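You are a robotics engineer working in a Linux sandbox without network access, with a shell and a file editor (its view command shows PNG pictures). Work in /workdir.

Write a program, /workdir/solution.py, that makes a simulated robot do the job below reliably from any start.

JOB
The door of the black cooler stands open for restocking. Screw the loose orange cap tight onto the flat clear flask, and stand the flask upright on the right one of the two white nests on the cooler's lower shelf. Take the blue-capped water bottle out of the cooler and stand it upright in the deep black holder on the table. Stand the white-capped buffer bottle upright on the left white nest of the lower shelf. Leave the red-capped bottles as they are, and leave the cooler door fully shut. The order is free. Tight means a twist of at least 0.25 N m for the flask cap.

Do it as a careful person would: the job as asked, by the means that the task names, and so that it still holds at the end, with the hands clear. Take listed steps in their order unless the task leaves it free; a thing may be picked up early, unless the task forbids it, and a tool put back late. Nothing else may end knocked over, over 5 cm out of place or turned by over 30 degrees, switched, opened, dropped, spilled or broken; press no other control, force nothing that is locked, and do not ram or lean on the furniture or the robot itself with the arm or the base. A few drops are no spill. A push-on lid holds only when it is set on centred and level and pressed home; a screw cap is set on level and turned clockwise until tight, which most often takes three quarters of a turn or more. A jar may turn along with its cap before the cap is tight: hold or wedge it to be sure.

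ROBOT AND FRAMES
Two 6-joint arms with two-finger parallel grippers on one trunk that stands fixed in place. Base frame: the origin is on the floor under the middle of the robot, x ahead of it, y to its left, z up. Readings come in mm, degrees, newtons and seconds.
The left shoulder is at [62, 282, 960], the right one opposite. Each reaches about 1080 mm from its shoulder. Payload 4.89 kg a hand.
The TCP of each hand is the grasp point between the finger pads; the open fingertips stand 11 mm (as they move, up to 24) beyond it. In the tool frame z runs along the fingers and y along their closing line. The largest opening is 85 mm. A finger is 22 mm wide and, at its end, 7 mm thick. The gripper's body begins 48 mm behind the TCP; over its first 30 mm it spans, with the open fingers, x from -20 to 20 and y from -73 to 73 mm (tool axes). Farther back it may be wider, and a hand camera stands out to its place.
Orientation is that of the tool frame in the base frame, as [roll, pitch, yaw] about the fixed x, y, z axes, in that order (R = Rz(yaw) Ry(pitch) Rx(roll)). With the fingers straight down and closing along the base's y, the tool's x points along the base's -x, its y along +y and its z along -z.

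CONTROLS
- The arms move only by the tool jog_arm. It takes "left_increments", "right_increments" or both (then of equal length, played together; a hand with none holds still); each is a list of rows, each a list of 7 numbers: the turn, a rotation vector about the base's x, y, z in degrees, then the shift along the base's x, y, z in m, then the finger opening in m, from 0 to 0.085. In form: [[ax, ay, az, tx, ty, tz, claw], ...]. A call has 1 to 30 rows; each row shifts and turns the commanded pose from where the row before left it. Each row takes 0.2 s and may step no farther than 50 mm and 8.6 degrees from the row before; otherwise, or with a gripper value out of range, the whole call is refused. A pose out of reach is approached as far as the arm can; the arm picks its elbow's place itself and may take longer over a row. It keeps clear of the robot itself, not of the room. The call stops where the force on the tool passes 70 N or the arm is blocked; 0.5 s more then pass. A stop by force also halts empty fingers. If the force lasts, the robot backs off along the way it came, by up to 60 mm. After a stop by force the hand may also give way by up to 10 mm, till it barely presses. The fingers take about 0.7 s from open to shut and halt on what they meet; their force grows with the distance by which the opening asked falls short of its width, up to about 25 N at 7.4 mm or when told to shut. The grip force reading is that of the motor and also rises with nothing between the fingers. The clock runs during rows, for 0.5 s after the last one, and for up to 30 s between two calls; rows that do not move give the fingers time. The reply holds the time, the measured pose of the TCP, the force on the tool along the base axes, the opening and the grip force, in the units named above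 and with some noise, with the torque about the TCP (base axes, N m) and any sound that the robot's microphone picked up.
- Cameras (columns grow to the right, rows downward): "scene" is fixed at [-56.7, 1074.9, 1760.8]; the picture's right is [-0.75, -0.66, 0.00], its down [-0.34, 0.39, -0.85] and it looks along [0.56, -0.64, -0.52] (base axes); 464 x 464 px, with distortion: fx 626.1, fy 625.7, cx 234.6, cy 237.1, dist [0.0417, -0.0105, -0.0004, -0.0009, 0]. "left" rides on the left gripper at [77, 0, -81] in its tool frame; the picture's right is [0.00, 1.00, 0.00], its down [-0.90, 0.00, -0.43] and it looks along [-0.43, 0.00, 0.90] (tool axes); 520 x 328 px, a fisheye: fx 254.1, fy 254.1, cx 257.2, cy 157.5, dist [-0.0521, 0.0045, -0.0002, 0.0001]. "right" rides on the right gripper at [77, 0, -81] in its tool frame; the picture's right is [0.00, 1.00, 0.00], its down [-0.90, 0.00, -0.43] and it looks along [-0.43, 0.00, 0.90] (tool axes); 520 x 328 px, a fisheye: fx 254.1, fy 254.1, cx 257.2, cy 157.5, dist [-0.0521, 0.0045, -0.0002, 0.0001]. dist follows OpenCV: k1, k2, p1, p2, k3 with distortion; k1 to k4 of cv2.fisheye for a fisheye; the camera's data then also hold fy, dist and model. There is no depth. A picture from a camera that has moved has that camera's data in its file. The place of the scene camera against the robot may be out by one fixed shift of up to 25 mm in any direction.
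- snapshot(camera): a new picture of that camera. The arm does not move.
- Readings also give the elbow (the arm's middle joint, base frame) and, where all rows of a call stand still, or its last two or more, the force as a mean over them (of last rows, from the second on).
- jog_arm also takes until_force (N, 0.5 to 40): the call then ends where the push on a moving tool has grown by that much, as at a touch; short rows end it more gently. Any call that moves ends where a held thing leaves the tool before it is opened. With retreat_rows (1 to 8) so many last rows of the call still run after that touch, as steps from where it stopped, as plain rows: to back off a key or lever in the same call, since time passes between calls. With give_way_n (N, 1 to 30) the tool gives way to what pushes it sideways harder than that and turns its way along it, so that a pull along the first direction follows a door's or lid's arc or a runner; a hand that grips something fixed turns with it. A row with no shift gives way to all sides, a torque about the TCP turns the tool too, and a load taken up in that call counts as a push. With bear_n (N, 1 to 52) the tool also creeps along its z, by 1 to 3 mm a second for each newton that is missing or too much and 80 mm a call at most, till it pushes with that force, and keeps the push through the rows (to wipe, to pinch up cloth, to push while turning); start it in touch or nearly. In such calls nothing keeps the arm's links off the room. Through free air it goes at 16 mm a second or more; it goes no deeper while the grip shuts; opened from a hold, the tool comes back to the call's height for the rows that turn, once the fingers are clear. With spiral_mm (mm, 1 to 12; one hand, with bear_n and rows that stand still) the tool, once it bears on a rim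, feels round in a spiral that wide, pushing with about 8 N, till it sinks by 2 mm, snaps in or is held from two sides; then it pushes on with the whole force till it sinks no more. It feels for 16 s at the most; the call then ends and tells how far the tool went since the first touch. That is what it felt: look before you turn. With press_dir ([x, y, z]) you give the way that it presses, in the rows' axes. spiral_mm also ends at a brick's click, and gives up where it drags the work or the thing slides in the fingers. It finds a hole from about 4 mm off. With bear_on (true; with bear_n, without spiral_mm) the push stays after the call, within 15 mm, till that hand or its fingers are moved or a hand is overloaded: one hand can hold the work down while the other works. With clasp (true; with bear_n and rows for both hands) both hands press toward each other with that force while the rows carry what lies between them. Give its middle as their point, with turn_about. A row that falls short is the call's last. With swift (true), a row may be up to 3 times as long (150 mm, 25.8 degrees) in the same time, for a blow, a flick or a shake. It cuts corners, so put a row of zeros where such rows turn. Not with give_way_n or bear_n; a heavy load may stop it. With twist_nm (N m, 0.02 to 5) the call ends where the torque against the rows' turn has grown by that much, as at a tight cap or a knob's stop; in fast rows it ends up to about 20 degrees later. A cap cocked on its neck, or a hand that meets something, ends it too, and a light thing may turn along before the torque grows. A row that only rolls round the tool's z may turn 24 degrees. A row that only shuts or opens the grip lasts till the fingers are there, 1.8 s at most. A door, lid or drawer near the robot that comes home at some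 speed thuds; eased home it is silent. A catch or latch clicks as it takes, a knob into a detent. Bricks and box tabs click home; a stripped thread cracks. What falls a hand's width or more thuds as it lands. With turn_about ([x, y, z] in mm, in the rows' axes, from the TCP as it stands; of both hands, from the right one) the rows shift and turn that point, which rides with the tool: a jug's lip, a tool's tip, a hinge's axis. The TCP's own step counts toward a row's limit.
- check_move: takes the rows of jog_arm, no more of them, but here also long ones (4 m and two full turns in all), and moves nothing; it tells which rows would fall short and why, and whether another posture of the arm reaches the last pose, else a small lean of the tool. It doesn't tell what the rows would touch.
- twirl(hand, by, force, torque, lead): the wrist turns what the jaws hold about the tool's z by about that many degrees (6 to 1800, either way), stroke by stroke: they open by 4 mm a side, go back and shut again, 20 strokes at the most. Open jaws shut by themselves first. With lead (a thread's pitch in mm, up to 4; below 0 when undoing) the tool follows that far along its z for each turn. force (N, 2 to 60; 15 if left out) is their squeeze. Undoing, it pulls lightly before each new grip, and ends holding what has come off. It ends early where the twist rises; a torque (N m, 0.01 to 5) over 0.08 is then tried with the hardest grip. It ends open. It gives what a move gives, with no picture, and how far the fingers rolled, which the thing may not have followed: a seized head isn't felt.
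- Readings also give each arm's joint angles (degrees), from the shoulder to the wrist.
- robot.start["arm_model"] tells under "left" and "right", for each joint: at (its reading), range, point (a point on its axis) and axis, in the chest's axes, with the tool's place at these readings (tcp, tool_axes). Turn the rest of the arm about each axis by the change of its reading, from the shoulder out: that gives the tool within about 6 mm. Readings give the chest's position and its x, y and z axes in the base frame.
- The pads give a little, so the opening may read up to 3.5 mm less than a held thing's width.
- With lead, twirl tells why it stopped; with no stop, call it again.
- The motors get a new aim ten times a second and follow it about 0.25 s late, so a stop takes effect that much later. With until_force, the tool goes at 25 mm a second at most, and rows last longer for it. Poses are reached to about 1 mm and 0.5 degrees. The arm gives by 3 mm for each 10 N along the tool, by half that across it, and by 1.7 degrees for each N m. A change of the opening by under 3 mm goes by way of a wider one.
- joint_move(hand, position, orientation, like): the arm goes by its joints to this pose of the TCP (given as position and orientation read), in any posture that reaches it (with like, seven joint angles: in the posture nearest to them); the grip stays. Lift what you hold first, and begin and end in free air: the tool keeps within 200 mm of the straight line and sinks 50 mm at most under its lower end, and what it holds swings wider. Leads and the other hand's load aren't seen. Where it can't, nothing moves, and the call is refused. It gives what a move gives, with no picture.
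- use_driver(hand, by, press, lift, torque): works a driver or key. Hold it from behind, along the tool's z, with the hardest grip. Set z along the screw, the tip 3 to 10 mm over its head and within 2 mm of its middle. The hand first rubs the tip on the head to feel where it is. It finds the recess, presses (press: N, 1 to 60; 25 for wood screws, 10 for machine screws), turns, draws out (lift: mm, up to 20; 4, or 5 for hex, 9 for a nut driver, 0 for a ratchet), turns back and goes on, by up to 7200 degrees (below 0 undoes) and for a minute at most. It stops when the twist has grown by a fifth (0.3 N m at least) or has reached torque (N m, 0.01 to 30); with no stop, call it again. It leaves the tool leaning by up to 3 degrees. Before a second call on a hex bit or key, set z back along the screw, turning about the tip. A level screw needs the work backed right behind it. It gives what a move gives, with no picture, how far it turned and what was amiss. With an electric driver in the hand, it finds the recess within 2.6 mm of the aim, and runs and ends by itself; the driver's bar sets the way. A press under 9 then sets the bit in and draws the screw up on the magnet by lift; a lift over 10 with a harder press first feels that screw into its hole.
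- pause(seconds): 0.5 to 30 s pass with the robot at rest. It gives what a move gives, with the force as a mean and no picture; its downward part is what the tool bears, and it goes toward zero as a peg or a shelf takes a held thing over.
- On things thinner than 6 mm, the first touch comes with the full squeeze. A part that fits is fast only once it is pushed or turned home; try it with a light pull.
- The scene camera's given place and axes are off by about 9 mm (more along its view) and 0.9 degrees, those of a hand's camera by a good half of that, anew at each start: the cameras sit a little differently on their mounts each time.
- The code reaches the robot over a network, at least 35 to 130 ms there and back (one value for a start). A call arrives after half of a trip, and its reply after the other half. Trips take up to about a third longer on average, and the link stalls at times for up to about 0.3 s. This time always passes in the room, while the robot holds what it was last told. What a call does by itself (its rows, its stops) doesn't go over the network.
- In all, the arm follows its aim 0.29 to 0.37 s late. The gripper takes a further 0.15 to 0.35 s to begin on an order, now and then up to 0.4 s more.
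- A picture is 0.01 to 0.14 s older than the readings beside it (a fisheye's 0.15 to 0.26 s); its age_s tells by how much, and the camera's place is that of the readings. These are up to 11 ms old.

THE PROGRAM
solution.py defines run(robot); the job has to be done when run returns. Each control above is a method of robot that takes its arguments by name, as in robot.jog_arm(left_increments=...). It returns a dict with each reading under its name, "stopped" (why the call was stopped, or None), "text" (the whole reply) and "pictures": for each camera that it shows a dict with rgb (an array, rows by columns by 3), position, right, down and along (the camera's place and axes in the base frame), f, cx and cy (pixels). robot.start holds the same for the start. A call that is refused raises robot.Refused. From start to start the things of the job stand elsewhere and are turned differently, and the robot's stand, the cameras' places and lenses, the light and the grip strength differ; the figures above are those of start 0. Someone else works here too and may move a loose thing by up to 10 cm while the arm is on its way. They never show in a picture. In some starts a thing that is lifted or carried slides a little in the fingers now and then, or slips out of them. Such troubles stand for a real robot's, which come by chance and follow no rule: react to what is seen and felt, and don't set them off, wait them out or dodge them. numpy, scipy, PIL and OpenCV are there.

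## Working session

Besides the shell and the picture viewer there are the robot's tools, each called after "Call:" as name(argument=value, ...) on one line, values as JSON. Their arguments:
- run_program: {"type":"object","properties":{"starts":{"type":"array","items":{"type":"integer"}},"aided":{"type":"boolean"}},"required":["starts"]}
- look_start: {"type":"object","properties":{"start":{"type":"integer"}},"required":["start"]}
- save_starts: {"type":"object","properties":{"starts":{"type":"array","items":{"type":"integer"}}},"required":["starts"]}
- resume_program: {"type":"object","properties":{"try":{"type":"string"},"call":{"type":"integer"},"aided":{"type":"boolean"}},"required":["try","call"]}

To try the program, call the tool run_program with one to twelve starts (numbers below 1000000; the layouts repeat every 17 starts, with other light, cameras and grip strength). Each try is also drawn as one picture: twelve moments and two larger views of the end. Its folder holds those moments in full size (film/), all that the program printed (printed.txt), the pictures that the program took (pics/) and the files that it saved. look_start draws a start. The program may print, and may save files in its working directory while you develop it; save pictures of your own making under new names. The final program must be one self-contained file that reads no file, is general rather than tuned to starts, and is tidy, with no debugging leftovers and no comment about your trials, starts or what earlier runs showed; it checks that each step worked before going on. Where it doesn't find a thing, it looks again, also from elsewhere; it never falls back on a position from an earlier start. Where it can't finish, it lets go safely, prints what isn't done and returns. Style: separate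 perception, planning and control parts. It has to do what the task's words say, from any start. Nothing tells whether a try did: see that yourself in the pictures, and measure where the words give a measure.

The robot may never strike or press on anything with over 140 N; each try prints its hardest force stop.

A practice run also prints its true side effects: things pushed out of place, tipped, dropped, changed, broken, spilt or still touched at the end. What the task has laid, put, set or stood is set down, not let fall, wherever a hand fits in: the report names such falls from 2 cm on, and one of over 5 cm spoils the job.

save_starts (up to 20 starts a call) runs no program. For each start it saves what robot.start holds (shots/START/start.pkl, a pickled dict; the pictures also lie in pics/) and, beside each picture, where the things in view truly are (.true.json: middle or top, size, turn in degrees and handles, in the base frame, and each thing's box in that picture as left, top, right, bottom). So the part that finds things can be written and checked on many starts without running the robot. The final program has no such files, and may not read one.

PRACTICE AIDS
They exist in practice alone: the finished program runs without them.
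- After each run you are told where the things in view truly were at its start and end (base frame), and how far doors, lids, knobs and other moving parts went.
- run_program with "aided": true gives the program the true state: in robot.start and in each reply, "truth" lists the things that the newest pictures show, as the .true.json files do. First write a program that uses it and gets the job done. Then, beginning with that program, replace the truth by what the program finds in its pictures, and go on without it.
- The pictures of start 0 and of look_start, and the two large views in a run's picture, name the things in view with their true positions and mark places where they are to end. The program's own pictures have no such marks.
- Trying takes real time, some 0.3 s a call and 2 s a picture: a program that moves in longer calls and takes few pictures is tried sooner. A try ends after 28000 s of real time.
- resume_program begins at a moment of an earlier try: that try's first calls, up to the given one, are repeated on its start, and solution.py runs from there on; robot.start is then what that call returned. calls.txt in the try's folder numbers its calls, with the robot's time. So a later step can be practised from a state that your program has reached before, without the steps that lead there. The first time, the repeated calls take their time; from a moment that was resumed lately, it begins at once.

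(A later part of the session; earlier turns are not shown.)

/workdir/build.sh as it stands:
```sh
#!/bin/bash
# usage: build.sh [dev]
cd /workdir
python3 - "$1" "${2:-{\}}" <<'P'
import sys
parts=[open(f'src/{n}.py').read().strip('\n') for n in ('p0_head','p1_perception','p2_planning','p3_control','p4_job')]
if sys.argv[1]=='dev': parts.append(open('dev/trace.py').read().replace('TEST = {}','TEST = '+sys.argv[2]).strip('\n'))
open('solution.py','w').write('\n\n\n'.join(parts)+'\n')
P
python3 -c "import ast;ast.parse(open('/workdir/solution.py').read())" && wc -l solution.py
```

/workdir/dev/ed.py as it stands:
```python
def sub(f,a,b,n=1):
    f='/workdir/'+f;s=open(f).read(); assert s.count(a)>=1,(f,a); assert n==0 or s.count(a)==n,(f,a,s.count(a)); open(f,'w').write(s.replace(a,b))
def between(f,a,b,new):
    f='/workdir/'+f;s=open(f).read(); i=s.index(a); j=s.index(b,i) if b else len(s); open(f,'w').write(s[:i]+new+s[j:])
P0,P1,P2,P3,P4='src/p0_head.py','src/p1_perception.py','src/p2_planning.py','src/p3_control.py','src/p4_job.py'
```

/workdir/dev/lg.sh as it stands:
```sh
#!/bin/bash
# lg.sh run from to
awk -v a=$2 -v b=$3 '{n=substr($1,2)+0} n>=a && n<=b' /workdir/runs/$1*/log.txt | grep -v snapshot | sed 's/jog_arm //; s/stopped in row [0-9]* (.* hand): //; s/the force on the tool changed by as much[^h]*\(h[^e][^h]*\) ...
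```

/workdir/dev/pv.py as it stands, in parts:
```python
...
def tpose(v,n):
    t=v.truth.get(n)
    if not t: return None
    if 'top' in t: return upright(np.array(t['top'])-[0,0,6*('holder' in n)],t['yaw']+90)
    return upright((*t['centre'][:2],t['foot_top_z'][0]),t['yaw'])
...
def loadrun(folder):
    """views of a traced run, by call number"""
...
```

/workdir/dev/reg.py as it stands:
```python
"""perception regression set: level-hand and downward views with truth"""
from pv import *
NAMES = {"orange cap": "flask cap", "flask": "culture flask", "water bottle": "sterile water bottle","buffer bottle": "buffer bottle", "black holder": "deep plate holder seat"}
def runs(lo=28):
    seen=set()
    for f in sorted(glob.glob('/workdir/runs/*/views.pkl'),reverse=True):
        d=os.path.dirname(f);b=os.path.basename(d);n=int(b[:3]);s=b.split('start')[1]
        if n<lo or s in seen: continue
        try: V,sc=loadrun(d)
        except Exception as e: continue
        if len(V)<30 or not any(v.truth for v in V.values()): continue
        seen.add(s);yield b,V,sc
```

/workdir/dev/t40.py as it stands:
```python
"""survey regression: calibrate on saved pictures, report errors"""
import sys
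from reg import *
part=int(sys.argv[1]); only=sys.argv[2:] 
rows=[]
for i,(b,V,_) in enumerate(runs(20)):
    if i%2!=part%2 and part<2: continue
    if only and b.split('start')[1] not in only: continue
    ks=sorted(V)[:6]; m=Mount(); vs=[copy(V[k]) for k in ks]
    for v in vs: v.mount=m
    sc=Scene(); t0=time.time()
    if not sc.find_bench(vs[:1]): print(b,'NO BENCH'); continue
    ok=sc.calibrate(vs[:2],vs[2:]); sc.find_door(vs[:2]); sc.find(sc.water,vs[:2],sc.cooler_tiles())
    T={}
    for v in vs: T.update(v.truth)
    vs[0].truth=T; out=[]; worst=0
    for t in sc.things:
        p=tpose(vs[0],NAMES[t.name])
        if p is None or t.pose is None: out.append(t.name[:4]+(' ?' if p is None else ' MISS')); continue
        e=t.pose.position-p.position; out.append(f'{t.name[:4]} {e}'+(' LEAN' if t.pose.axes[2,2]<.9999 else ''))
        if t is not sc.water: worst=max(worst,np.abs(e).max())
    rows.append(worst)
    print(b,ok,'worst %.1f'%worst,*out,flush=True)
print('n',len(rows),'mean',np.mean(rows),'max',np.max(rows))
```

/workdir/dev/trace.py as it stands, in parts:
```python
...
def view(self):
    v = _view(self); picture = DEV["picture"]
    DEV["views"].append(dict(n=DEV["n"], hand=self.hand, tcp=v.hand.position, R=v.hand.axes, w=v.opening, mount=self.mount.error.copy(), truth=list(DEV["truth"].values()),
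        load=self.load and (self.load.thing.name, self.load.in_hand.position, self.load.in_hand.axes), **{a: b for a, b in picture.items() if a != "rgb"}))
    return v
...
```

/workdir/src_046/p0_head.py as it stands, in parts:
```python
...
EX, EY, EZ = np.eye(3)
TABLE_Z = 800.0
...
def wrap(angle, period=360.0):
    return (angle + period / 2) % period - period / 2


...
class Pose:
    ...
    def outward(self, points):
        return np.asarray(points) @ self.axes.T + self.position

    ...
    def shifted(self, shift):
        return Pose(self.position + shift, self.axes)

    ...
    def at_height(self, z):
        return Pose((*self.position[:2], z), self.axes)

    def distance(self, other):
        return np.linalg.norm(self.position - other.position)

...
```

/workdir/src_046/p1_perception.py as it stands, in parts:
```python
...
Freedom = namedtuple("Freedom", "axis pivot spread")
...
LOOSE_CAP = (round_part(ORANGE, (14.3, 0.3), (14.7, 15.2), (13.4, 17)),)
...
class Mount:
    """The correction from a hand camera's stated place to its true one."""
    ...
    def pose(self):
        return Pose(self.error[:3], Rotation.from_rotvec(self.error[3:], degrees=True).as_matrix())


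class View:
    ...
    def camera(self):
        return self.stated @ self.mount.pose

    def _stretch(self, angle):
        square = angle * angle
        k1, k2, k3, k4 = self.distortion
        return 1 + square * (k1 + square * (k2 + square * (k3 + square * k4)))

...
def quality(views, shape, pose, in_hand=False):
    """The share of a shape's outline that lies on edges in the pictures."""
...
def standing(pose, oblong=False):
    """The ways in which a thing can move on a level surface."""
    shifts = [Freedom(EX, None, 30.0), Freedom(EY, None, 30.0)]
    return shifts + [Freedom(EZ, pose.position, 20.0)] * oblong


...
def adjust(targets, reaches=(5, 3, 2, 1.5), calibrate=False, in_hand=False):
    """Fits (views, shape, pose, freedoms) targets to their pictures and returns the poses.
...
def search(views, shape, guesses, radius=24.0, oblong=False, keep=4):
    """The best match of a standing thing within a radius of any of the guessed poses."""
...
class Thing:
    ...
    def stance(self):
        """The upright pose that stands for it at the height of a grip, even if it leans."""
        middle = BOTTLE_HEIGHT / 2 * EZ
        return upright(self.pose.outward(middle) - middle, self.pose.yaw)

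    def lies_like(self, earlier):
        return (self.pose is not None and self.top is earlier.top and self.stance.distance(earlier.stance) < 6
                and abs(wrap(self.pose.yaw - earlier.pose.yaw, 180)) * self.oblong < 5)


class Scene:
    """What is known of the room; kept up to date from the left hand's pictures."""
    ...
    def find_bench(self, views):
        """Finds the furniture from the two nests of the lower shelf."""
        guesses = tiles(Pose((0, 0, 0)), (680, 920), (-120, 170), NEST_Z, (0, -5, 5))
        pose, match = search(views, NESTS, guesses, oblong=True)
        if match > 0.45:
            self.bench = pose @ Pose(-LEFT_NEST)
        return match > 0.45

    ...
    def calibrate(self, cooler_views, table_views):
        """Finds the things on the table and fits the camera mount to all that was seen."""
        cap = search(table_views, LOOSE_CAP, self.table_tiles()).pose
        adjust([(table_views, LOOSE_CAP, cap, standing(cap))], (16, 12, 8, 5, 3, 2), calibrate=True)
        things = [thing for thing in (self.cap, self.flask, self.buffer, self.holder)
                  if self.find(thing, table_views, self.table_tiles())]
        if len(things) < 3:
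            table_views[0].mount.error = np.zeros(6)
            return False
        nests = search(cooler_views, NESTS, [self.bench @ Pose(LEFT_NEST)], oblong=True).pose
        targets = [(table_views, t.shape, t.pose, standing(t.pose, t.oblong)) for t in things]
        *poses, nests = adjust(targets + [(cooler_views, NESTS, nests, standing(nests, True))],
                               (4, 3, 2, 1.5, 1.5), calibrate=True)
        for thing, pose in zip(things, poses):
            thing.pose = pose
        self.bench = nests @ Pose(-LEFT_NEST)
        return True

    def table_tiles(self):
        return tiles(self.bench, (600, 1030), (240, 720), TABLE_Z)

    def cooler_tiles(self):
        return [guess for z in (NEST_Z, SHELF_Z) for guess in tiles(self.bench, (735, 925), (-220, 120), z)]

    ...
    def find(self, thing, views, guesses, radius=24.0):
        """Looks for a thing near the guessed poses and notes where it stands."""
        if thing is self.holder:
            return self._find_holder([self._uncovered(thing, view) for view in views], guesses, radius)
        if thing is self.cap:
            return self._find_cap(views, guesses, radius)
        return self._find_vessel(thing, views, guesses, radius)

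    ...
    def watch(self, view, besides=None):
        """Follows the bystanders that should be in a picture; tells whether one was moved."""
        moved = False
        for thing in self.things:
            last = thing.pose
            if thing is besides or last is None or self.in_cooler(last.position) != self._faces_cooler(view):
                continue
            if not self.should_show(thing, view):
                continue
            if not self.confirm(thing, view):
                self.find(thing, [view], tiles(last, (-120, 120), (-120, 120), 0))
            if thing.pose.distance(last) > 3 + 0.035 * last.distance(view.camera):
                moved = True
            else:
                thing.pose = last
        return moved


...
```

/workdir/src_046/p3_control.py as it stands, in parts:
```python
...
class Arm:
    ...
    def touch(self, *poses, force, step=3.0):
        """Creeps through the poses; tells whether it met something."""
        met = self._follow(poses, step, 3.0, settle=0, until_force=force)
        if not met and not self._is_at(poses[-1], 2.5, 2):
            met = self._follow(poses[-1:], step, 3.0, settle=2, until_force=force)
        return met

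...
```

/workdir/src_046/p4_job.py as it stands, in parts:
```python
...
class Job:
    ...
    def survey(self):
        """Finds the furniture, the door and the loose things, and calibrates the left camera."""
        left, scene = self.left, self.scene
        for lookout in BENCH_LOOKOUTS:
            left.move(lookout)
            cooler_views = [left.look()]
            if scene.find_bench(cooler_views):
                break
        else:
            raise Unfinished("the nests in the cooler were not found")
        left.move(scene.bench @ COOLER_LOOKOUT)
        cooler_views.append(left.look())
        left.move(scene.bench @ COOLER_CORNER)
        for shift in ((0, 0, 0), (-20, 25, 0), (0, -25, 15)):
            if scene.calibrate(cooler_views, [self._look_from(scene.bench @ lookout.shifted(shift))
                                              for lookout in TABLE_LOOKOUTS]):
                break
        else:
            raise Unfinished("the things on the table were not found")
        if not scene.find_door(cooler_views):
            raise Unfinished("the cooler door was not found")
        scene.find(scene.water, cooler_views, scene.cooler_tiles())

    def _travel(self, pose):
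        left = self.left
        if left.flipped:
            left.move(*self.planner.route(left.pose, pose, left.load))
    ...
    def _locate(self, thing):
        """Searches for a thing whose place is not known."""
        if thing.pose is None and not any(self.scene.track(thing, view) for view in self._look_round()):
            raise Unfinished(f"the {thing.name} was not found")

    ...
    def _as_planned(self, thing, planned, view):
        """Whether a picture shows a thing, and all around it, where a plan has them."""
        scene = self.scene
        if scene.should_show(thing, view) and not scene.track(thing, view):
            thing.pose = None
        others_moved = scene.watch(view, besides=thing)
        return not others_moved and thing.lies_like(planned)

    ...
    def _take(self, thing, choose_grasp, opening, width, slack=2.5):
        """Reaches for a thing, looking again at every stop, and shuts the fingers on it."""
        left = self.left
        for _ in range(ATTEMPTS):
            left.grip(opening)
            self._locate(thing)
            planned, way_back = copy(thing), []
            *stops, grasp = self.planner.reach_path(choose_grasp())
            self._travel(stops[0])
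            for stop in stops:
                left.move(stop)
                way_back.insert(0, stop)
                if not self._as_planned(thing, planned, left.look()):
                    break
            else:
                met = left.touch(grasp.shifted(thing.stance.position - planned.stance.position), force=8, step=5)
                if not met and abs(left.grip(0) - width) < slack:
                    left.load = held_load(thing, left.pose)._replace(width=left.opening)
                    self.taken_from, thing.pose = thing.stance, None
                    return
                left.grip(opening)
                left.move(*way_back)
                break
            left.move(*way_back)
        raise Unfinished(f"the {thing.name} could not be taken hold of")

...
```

View /tmp/m.png

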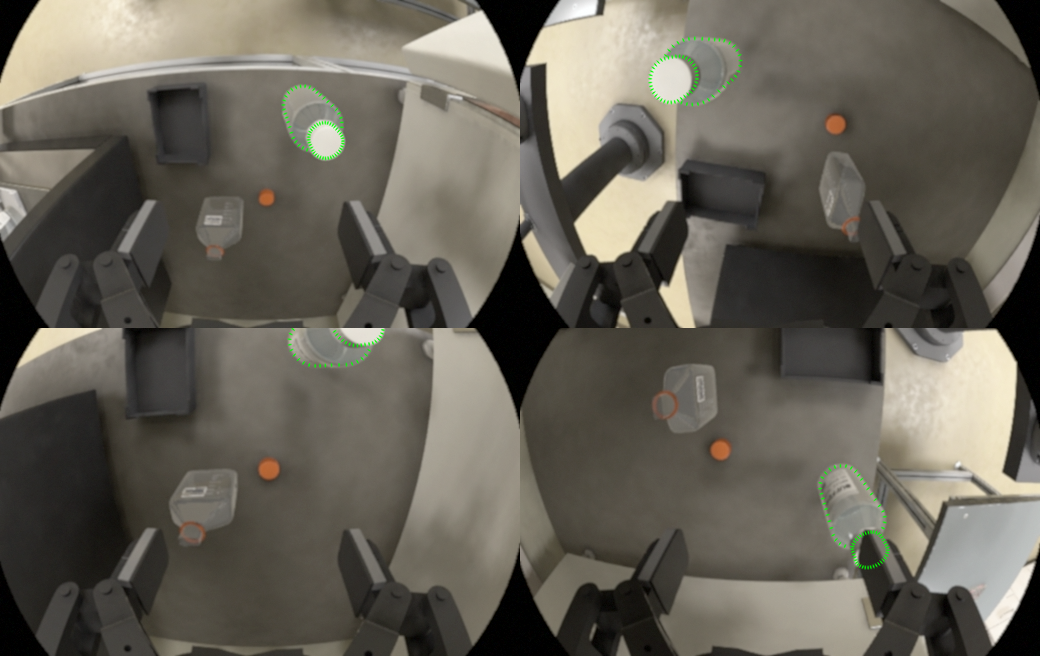

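```bash
cd /workdir/dev; python3 - <<'E'
from ed import *
sub(P1,"""        targets = [(table_views, t.shape, t.pose, standing(t.pose, t.oblong)) for t in things]
""","""        targets = [(table_views, t.shape, t.stance.at_height(TABLE_Z), standing(t.pose, t.oblong)) for t in things]
""")
sub(P1,"""    def lies_like(self, earlier):
        return (self.pose is not None and self.top is earlier.top and self.stance.distance(earlier.stance) < 6
                and abs(wrap(self.pose.yaw - earlier.pose.yaw, 180)) * self.oblong < 5)
""","""    def lies_like(self, earlier, view):
        \"\"\"Whether it lies as it did earlier, as far as a view can tell.\"\"\"
        if self.pose is None or self.top is not earlier.top:
            return False
        doubt = view.doubt(self.pose.outward(self.top[0].vertices.mean(0)))
        turned = abs(wrap(self.pose.yaw - earlier.pose.yaw, 180)) * self.oblong
        return self.stance.distance(earlier.stance) < doubt and turned < 5
""")
sub(P1,"thing.pose.distance(last) > 3 + 0.035 * last.distance(view.camera)","thing.pose.distance(last) > view.doubt(last.position)")
sub(P1,"""    def _stretch(self, angle):""","""    def doubt(self, point):
        \"\"\"How far the measured place of a thing at a point may be out.\"\"\"
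        return 3 + 0.035 * np.linalg.norm(point - self.camera.position)

    def _stretch(self, angle):""")
sub(P4,"thing.lies_like(planned)","thing.lies_like(planned, view)")
sub(P4,"""                met = left.touch(grasp.shifted(thing.stance.position - planned.stance.position), force=8, step=5)
""","""                offset = thing.stance.position - planned.stance.position
                met = left.touch(stops[-1].shifted(offset), grasp.shifted(offset), force=8, step=5)
""")
sub(P4,"""        scene.find(scene.water, cooler_views, scene.cooler_tiles())
""","""        scene.find(scene.water, cooler_views, scene.cooler_tiles())
        for bystander in (scene.buffer, scene.holder):
            with suppress(Unfinished):
                self._locate(bystander)
""")
E
OMP_NUM_THREADS=1 python3 t40.py 2 26 35 24 16; cd ..; dev/lg.sh 047_start108 120 160;  dev/lg.sh 047_start106 125 140
```

```text
047_start26 True worst 2.4 oran [0.1 0.9 0. ] flas [-0.9  1.7  0. ] wate [-3.3  0.7  0. ] buff [-0.  1.  0.] blac [-0.5  2.4  0. ]
043_start16 True worst 1.4 oran [ 1.  -0.9  0. ] flas [ 1.  -1.4  0. ] wate [ 3.1 -1.3  0. ] buff [ 0.8 -0.   0. ] blac [ 0.7 -0.2  0. ]
029_start35 True worst 1.3 oran [0.7 0.2 0. ] flas [-0.   0.6  0. ] wate [-0.4  0.4  0. ] buff MISS blac [1.3 0.5 0. ]
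022_start24 True worst 1.8 oran [ 1.6 -0.4  0. ] flas [ 1.1 -0.2  0. ] wate [ 2.3 -0.5  0. ] buff [1.8 0.2 0. ] blac [1.1 0.2 0. ]
n 4 mean 1.7137221012756072 max 2.38330472742075
[120 278s] _travel l [615.6, 63.4, 1122.7] w 85.0 F [-0.5, 0.0, 0.5] T [0.03, -0.02, 0.01] 
[121 279s] _take l [617.6, 67.1, 1122.8] w 85.0 F [0.2, -0.7, -0.8] T [0.02, 0.0, 0.01] 
[122 279s]    find water bottle True q 0.95 guesses 1 err [3.  0.2 0.  0. ]
[122 279s]    find flask True q 0.78 guesses 1 err [ 2.  -0.3 -0.  -0.2]
[123 281s] _take l [695.5, 52.2, 1122.1] w 85.0 F [0.4, 0.3, -0.9] T [-0.02, 0.02, -0.01] 
[124 281s]    find water bottle True q 0.98 guesses 1 err [1.1 0.4 0.  0. ]
[124 281s]    find flask True q 0.92 guesses 1 err [ 1.4 -0.2 -0.  -0.2]
[125 283s] _take l [744.2, 43.6, 1117.8] w 85.0 F [0.6, -0.4, 0.0] T [-0.02, -0.03, 0.02] 
[126 283s]    find water bottle True q 0.99 guesses 1 err [0.8 0.4 0.  0. ]
[126 283s]    find flask True q 0.95 guesses 1 err [ 0.6  0.2 -0.  -0.2]
[127 286s] _take {'until_force': 8} l [800.0, 33.5, 1112.1] w 85.0 F [-0.4, 0.4, -0.6] T [0.01, -0.02, -0.02] 
[128 288s] _take l [799.9, 33.0, 1112.2] w 73.5 F [0.8, -1.0, 0.3] T [0.06, -0.02, 0.04] 
[129 290s] _lift l [799.6, 32.8, 1143.4] w 73.5 F [-1.0, -0.2, 2.4] T [0.1, 0.0, 0.02] 
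[130 290s]     in_hand water bottle change [-30.5  -0.    3. ] tilt 1.0 err [ 1.   1.7 -0.5] true tilt 2 yaw err -2.2
[131 290s]     in_hand water bottle change [0. 0. 0.] tilt 1.0 err [ 1.   1.7 -0.5] true tilt 2 yaw err -2.2
[132 292s] _lift {'until_force': 3} l [799.9, 33.1, 1143.4] w 73.5 F [0.1, -1.0, -2.1] T [-0.01, 0.02, -0.03] TOUCH he c
[133 294s] _release l [800.0, 33.2, 1143.4] w 85.3 F [0.6, 0.7, -0.5] T [0.01, 0.01, -0.01] 
[133 294s] MOVED _release water bottle [ 801.   32. 1104.] -> [ 800.   28. 1103.] yaw -10.0 tilt 0 hand [ 800.   33. 1143.]
[134 296s] _release l [696.8, 52.7, 1150.6] w 85.3 F [-0.3, -0.2, 0.6] T [-0.02, -0.01, -0.02] 
[135 296s]    find water bottle True q 0.99 guesses 1 err [1.1 0.5 0.  0. ]
[136 298s] _release l [616.4, 65.4, 1152.0] w 85.3 F [-0.2, 0.4, 0.1] T [-0.03, -0.01, -0.03] 
[137 300s] _travel l [599.4, 111.0, 1165.7] w 85.3 F [1.4, -0.3, -0.3] T [0.0, 0.01, 0.01] 
[138 300s]    find flask True q 0.8 guesses 1 err [ 2.6 -0.6 -0.   0.3]
[138 300s]    find water bottle True q 0.99 guesses 1 err [1.9 0.5 0.  0. ]
[139 303s] _travel l [616.4, -10.6, 1164.1] w 85.3 F [0.4, 0.4, 0.2] T [0.03, 0.01, 0.01] 
[140 303s]    find flask True q 0.81 guesses 1 err [ 2.6 -0.4 -0.  -0.6]
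[140 303s]    find water bottle True q 0.99 guesses 1 err [2.5 1.3 0.  0. ]
[141 307s] _travel l [519.8, 379.3, 1165.4] w 85.3 F [-0.9, 0.4, -0.2] T [-0.02, 0.02, -0.01] 
[142 307s]    find buffer bottle True q 0.94 guesses 1 err [0.9 1.4 0.  0. ]
[142 307s]    find black holder True q 0.75 guesses 1 err [ 2.   1.7  0.  -0.3]
[143 310s] _travel l [597.5, 612.2, 1165.3] w 85.3 F [-0.4, -0.1, -0.4] T [-0.01, 0.0, -0.01] 
[144 310s]    find buffer bottle True q 0.88 guesses 1 err [0.6 0.5 0.  0. ]
[145 314s] _travel l [619.2, 61.2, 1120.6] w 85.3 F [0.5, -0.5, -0.1] T [-0.01, -0.04, 0.02] 
[146 315s] _travel l [617.2, 61.1, 1122.5] w 85.3 F [-0.3, -0.4, -0.1] T [0.02, -0.03, -0.05] 
[147 315s]    find water bottle True q 0.95 guesses 1 err [2.2 0.6 0.  0. ]
[147 315s]    find flask True q 0.76 guesses 1 err [ 2.2 -0.3 -0.  -0.2]
[148 317s] _take l [693.2, 45.5, 1122.5] w 85.3 F [-0.4, -0.4, -0.4] T [-0.01, 0.01, 0.0] 
[149 317s]    find water bottle True q 0.98 guesses 1 err [0.5 0.8 0.  0. ]
[149 317s]    find flask True q 0.91 guesses 1 err [ 1.3  0.1 -0.  -0.2]
[150 319s] _take l [743.1, 40.0, 1117.6] w 85.3 F [-0.4, -0.3, 0.0] T [-0.01, 0.03, -0.01] 
[151 319s]    find water bottle True q 0.99 guesses 1 err [0.1 0.8 0.  0. ]
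[151 319s]    find flask True q 0.96 guesses 1 err [ 0.5  0.3 -0.  -0.2]
[152 322s] _take {'until_force': 8} l [795.9, 28.5, 1114.0] w 85.3 F [0.3, -0.6, 0.2] T [0.05, 0.0, 0.0] 
[153 325s] _take l [796.0, 28.7, 1114.3] w 73.2 F [0.1, 2.4, 3.4] T [0.01, 0.03, -0.04] 
[154 327s] _lift l [795.8, 28.8, 1145.3] w 73.6 F [0.4, -0.6, 2.3] T [0.04, 0.02, 0.04] 
[155 327s]     in_hand water bottle change [-31.1  -0.    0.4] tilt 1.1 err [-1.2  0.1 -0.1] true tilt 0 yaw err -1.1
[156 327s]     in_hand water bottle change [0. 0. 0.] tilt 1.1 err [-1.2  0.1 -0.1] true tilt 0 yaw err -1.1
[157 329s] _lift {'until_force': 3} l [795.8, 28.8, 1145.3] w 73.6 F [-0.2, 0.1, 1.0] T [0.02, -0.07, 0.01] TOUCH he c
[158 330s] _release l [796.5, 29.0, 1145.4] w 85.4 F [0.9, 0.3, -0.3] T [0.01, 0.0, -0.01] 
[159 333s] _release l [691.7, 47.5, 1153.5] w 85.4 F [-0.3, 0.6, 0.1] T [0.04, -0.02, 0.02] 
[160 333s]    find water bottle True q 0.99 guesses 1 err [ 2.3 -0.1  0.   0. ]
[125 286s] _lower {'until_force': 6} l [845.6, -85.5, 1116.9] w 39.2 F [-0.1, -0.5, -0.1] T [-0.02, 0.02, -0.02] 
[126 286s]     in_hand flask change [0. 0. 0.] tilt 0.0 err [0.1 0.1 0.4] true tilt 0 yaw err 0.6
[127 290s] _feel_for_seat {'until_force': 3} l [847.0, -85.2, 1087.5] w 39.2 F [-0.2, -0.1, 0.5] T [0.02, -0.06, 0.01] TOUCH he 
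[128 292s] _release l [845.9, -84.5, 1087.6] w 85.5 F [-0.6, -0.7, 0.1] T [0.0, -0.01, -0.01] 
[129 294s] _release l [745.0, -63.5, 1104.9] w 85.5 F [0.4, 0.3, -0.7] T [0.01, -0.04, -0.01] 
[130 294s]    find flask True q 0.73 guesses 1 err [2.3 0.4 0.  0.5]
[131 296s] _release l [667.2, -46.8, 1104.3] w 85.5 F [-0.2, -0.2, -0.3] T [0.01, 0.01, 0.0] 
[132 298s] _travel l [667.1, 83.4, 1122.6] w 85.5 F [-0.6, 1.3, 0.1] T [0.0, 0.01, -0.01] 
[133 298s]    find water bottle True q 0.91 guesses 1 err [1.9 0.1 0.  0. ]
[133 298s]    find flask True q 0.77 guesses 1 err [ 1.4 -0.2  0.  -0.2]
[134 300s] _take l [743.1, 69.1, 1122.3] w 85.5 F [0.7, 0.3, -0.1] T [0.0, 0.01, 0.01] 
[135 300s]    find water bottle True q 0.94 guesses 1 err [0.6 0.  0.  0. ]
[135 300s]    find flask True q 0.87 guesses 1 err [ 0.4 -0.3  0.   0.1]
[136 302s] _take l [792.3, 61.2, 1116.9] w 85.5 F [0.5, 0.1, 0.4] T [0.0, -0.02, 0.02] 
[137 302s]    find water bottle True q 0.7 guesses 1 err [-0.6 -0.   0.9  0. ]
[137 302s]    find flask True q 0.89 guesses 1 err [ 0.5 -1.2  0.   0.9]
[138 306s] _take {'until_force': 8} l [845.3, 49.6, 1114.1] w 85.5 F [-0.7, 0.0, -1.0] T [0.04, 0.01, 0.01] 
[139 308s] _take l [845.4, 49.9, 1114.0] w 72.3 F [0.0, -0.8, 0.0] T [-0.03, 0.0, 0.04] 
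[140 309s] _lift l [845.7, 50.0, 1143.6] w 72.3 F [-0.1, 0.4, -4.6] T [0.03, -0.02, 0.0] 
```

```bash
cd /workdir/dev; cat > t42.py <<'E'
from reg import *
for name in ('047_start26','028_start26','022_start24','043_start16'):
    V,_=loadrun(name); ks=sorted(V)[:6]; vs=[V[k] for k in ks]
    print(name,'mount in run',np.round(V[sorted(V)[8]].mount.error,2).tolist())
    sc=Scene(); m=Mount()
    for v in vs: v.mount=m
    T={}
    for v in vs: T.update(v.truth)
    vs[0].truth=T
    sc.find_bench(vs[:1])
    cap = search(vs[2:], LOOSE_CAP, sc.table_tiles()).pose
    adjust([(vs[2:], LOOSE_CAP, cap, standing(cap))], (16, 12, 8, 5, 3, 2), calibrate=True); print('  cap only',np.round(m.error,2).tolist()); m.error=np.zeros(6)
    for r in range(3):
        sc.calibrate(vs[:2],vs[2:]); sc.find(sc.water,vs[:2],sc.cooler_tiles())
        print('  ',np.round(m.error,2).tolist(),[(t.pose.position-tpose(vs[0],NAMES[t.name]).position).round(1).tolist() for t in sc.things],[round(quality(vs[2:],t.shape,t.pose),2) for t in sc.things if t is not sc.water])
    # mount with things at true places
    things=[t for t in sc.things if t is not sc.water]
    adjust([(vs[2:],t.shape,tpose(vs[0],NAMES[t.name]) if t is not sc.holder else tpose(vs[0],NAMES[t.name]),[Freedom(EX,None,.3),Freedom(EY,None,.3)]) for t in things],(4,3,2,1.5,1.5),calibrate=True); print('   truth-fit',np.round(m.error,2).tolist())
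E
python3 t42.py
```

```text
047_start26 mount in run [1.36, -0.86, -5.97, -0.37, 0.13, -0.24]
  cap only [1.22, -1.81, -4.86, -0.48, 0.17, -0.09]
   [1.26, 1.44, -8.56, -0.14, 0.15, -0.1] [[0.1, 0.9, 0.0], [-0.9, 1.7, 0.0], [-3.3, 0.7, 0.0], [-0.0, 1.0, 0.0], [-0.5, 2.4, 0.0]] [np.float64(0.96), np.float64(0.89), np.float64(0.85), np.float64(0.68)]
   [1.27, 1.43, -8.54, -0.14, 0.15, -0.1] [[0.1, 0.9, 0.0], [-0.9, 1.7, 0.0], [-3.4, 0.7, 0.0], [-0.0, 1.0, 0.0], [-0.5, 2.4, 0.0]] [np.float64(0.96), np.float64(0.89), np.float64(0.85), np.float64(0.68)]
   [1.27, 1.43, -8.54, -0.14, 0.15, -0.1] [[0.1, 0.9, 0.0], [-0.9, 1.7, 0.0], [-3.4, 0.7, 0.0], [-0.0, 1.0, 0.0], [-0.5, 2.4, 0.0]] [np.float64(0.96), np.float64(0.89), np.float64(0.85), np.float64(0.68)]
   truth-fit [2.28, 1.94, -8.95, -0.08, -0.09, -0.25]
028_start26 mount in run [1.59, 1.33, -8.55, -0.15, 0.09, -0.05]
  cap only [1.89, -1.67, -5.28, -0.45, 0.07, -0.11]
   [1.59, 1.34, -8.55, -0.15, 0.09, -0.04] [[0.2, 0.7, 0.0], [-1.2, 1.6, 0.0], [-3.0, 0.6, 0.0], [0.2, 0.9, 0.0], [-0.9, 2.8, 0.0]] [np.float64(0.96), np.float64(0.9), np.float64(0.85), np.float64(0.69)]
   [1.6, 1.34, -8.54, -0.15, 0.09, -0.05] [[0.2, 0.7, 0.0], [-1.2, 1.6, 0.0], [-3.1, 0.6, 0.0], [0.2, 0.9, 0.0], [-0.9, 2.8, 0.0]] [np.float64(0.96), np.float64(0.9), np.float64(0.85), np.float64(0.69)]
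   [1.59, 1.34, -8.54, -0.15, 0.09, -0.05] [[0.2, 0.7, 0.0], [-1.2, 1.6, 0.0], [-3.1, 0.6, 0.0], [0.2, 0.9, 0.0], [-0.8, 2.8, 0.0]] [np.float64(0.96), np.float64(0.9), np.float64(0.85), np.float64(0.69)]
   truth-fit [2.5, 2.15, -9.02, -0.04, -0.12, -0.29]
022_start24 mount in run [1.78, 0.97, 7.33, 0.09, 0.58, -0.26]
  cap only [1.47, 1.76, 6.52, 0.2, 0.62, -0.19]
   [1.78, 0.97, 7.33, 0.09, 0.58, -0.26] [[1.6, -0.4, 0.0], [1.1, -0.2, 0.0], [2.3, -0.5, 0.0], [1.8, 0.2, 0.0], [1.1, 0.2, 0.0]] [np.float64(0.98), np.float64(0.95), np.float64(0.81), np.float64(0.73)]
   [1.78, 0.97, 7.33, 0.09, 0.58, -0.26] [[1.6, -0.4, 0.0], [1.1, -0.1, 0.0], [2.3, -0.5, 0.0], [1.8, 0.2, 0.0], [1.2, 0.2, 0.0]] [np.float64(0.98), np.float64(0.95), np.float64(0.81), np.float64(0.73)]
   [1.79, 0.96, 7.33, 0.09, 0.58, -0.26] [[1.6, -0.4, 0.0], [1.1, -0.1, 0.0], [2.3, -0.5, 0.0], [1.8, 0.2, 0.0], [1.1, 0.2, 0.0]] [np.float64(0.98), np.float64(0.95), np.float64(0.81), np.float64(0.73)]
   truth-fit [2.17, 0.64, 7.77, 0.1, 0.57, -0.46]
043_start16 mount in run [-1.48, -1.64, -5.36, -0.43, 0.45, 0.16]
  cap only [0.01, -0.99, -5.4, -0.39, 0.28, -0.01]
   [-1.48, -1.64, -5.36, -0.43, 0.45, 0.16] [[1.0, -0.9, 0.0], [1.0, -1.4, 0.0], [3.1, -1.3, 0.0], [0.8, -0.0, 0.0], [0.7, -0.2, 0.0]] [np.float64(0.98), np.float64(0.93), np.float64(0.93), np.float64(0.71)]
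   [-1.47, -1.64, -5.36, -0.43, 0.45, 0.16] [[1.0, -0.9, 0.0], [1.0, -1.4, 0.0], [3.1, -1.3, 0.0], [0.8, -0.0, 0.0], [0.7, -0.2, 0.0]] [np.float64(0.98), np.float64(0.93), np.float64(0.93), np.float64(0.71)]
   [-1.47, -1.64, -5.36, -0.43, 0.45, 0.16] [[1.0, -0.9, 0.0], [1.0, -1.4, 0.0], [3.1, -1.3, 0.0], [0.8, -0.0, 0.0], [0.7, -0.2, 0.0]] [np.float64(0.98), np.float64(0.93), np.float64(0.93), np.float64(0.71)]
   truth-fit [-1.33, -1.88, -4.27, -0.42, 0.48, 0.05]
```

```bash
cd /workdir; ./build.sh dev
```

```text
2113 solution.py
```

Call:
run_program(starts=[26,35,24], aided=true)

```text
start 26: the program ran to its end; ended at 421 s after 182 calls; force stops 0; side effects: none; picture: runs/048_start26/film.png
truly, at the start (base frame, mm): culture flask middle [900.0, 346.0, 878.0], turned -90.0 degrees; lower right cooler nest top [850.0, -135.0, 1015.0], turned -90.0 degrees; sterile water bottle middle [866.0, -1.0, 1103.0], turned -23.0 degrees; deep plate holder seat top [740.0, 386.0, 806.0], turned -90.0 degrees; buffer bottle middle [769.0, 606.0, 888.0], turned 78.0 degrees; lower left cooler nest top [850.0, 0.0, 1015.0], turned -90.0 degrees; cooler door middle [458.0, -206.0, 1289.0], turned to 65.0 degrees (shut 0.0, open 120.0)
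truly, at the end (base frame, mm): culture flask middle [850.0, -134.0, 1093.0], turned 168.0 degrees; lower right cooler nest top [850.0, -135.0, 1015.0], turned -90.0 degrees; sterile water bottle middle [744.0, 388.0, 894.0], turned -15.0 degrees; deep plate holder seat top [740.0, 386.0, 806.0], turned -90.0 degrees; buffer bottle middle [850.0, 0.0, 1103.0], turned 68.0 degrees; lower left cooler nest top [850.0, 0.0, 1015.0], turned -90.0 degrees; cooler door middle [729.0, -50.0, 1289.0], turned to -0.0 degrees (shut 0.0, open 120.0); bottle cap middle [744.0, 388.0, 975.0], turned -15.0 degrees; bottle cap middle [850.0, 0.0, 1184.0], turned 68.0 degrees; deep plate holder middle [740.0, 386.0, 821.0], turned -90.0 degrees; bottle cap middle [950.0, 145.0, 1170.0], turned -86.0 degrees; medium bottle middle [950.0, 145.0, 1409.0], turned -95.0 degrees
truly, parts that move: cooler door turns from 0 (shut) to 120 (open) degrees: 65 at the start, -0 to 65 on the way, -0 at the end
The cap is tight: it resists with 0.43 N m.
[82]     in_hand flask change [0.  0.  3.2] tilt 0.3 err [ 1.   0.4 -3.5] true tilt 0 yaw err 0.1
[130] SLID _lift water bottle [-13.   0.   4.] -> [-18.   0.   4.] tilt 0 -> 2 z 1127.0
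[134]     in_hand water bottle change [-8.1  0.   3.1] tilt 2.3 err [ 0.1 -0.4  0.6] true tilt 3 yaw err 15.0
[137] SLID _lower water bottle [-20.  -0.   5.] -> [-24.   0.   5.] tilt 0 -> 2 z 950.0
The job is done.
calls 182 t 421.4 cpu 25

start 35: the program ran to its end; ended at 442 s after 207 calls; force stops 0; side effects: none; picture: runs/048_start35/film.png
truly, at the start (base frame, mm): culture flask middle [874.0, 411.0, 878.0], turned -88.0 degrees; lower right cooler nest top [800.0, -135.0, 1015.0], turned -90.0 degrees; sterile water bottle middle [800.0, 0.0, 1103.0], turned -90.0 degrees; deep plate holder seat top [690.0, 346.0, 806.0], turned -90.0 degrees; buffer bottle middle [662.0, 561.0, 888.0], turned 44.0 degrees; lower left cooler nest top [800.0, 0.0, 1015.0], turned -90.0 degrees; cooler door middle [408.0, -206.0, 1289.0], turned to 65.0 degrees (shut 0.0, open 120.0)
truly, at the end (base frame, mm): culture flask middle [799.0, -136.0, 1093.0], turned 168.0 degrees; lower right cooler nest top [800.0, -135.0, 1015.0], turned -90.0 degrees; sterile water bottle middle [692.0, 345.0, 894.0], turned -85.0 degrees; deep plate holder seat top [690.0, 346.0, 806.0], turned -90.0 degrees; buffer bottle middle [801.0, 1.0, 1103.0], turned 39.0 degrees; lower left cooler nest top [800.0, 0.0, 1015.0], turned -90.0 degrees; cooler door middle [679.0, -50.0, 1289.0], turned to -0.0 degrees (shut 0.0, open 120.0); bottle cap middle [692.0, 345.0, 975.0], turned -85.0 degrees; bottle cap middle [801.0, 1.0, 1184.0], turned 39.0 degrees; deep plate holder middle [690.0, 346.0, 821.0], turned -90.0 degrees; bottle cap middle [900.0, 145.0, 1170.0], turned -86.0 degrees; medium bottle middle [900.0, 145.0, 1409.0], turned -95.0 degrees
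truly, parts that move: cooler door turns from 0 (shut) to 120 (open) degrees: 65 at the start, 0 to 65 on the way, -0 at the end
The cap is tight: it resists with 0.47 N m.
The job is done.
calls 207 t 441.5 cpu 23

start 24: the program ran to its end; ended at 474 s after 225 calls; force stops 0; side effects: none; picture: runs/048_start24/film.png
truly, at the start (base frame, mm): culture flask middle [789.0, 469.0, 878.0], turned 74.0 degrees; lower right cooler nest top [750.0, -85.0, 1015.0], turned -90.0 degrees; sterile water bottle middle [750.0, 50.0, 1103.0], turned -90.0 degrees; deep plate holder seat top [640.0, 433.0, 806.0], turned -90.0 degrees; buffer bottle middle [748.0, 719.0, 888.0], turned -101.0 degrees; lower left cooler nest top [750.0, 50.0, 1015.0], turned -90.0 degrees; cooler door middle [358.0, -156.0, 1289.0], turned to 65.0 degrees (shut 0.0, open 120.0)
truly, at the end (base frame, mm): culture flask middle [752.0, -85.0, 1093.0], turned -12.0 degrees; lower right cooler nest top [750.0, -85.0, 1015.0], turned -90.0 degrees; sterile water bottle middle [643.0, 432.0, 894.0], turned -94.0 degrees; deep plate holder seat top [640.0, 433.0, 806.0], turned -90.0 degrees; buffer bottle middle [752.0, 49.0, 1103.0], turned -145.0 degrees; lower left cooler nest top [750.0, 50.0, 1015.0], turned -90.0 degrees; cooler door middle [629.0, 0.0, 1289.0], turned to -0.0 degrees (shut 0.0, open 120.0); bottle cap middle [643.0, 432.0, 975.0], turned -94.0 degrees; bottle cap middle [752.0, 49.0, 1184.0], turned -145.0 degrees; deep plate holder middle [640.0, 433.0, 821.0], turned -90.0 degrees; bottle cap middle [850.0, 195.0, 1170.0], turned -86.0 degrees; medium bottle middle [850.0, 195.0, 1409.0], turned -95.0 degrees; flask cap middle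 [752.0, -85.0, 1166.0], turned -18.0 degrees; medium bottle middle [850.0, 195.0, 1089.0], turned -86.0 degrees
truly, parts that move: cooler door turns from 0 (shut) to 120 (open) degrees: 65 at the start, -0 to 65 on the way, -0 at the end
[23] SLID _move_flask flask [ 2.  1. 82.] -> [-7. -1. 93.] tilt 1 -> 0 z 878.0
[46] hook False 0 z 15.1
The cap is tight: it resists with 0.39 N m.
[172]     in_hand buffer bottle change [-61.5  -0.    4.6] tilt 0.6 err [ 0.9 -0.5 -0.1] true tilt 0 yaw err -39.9
Mishap: the buffer bottle slipped in the fingers.
The job is done.
calls 225 t 473.9 cpu 26
```

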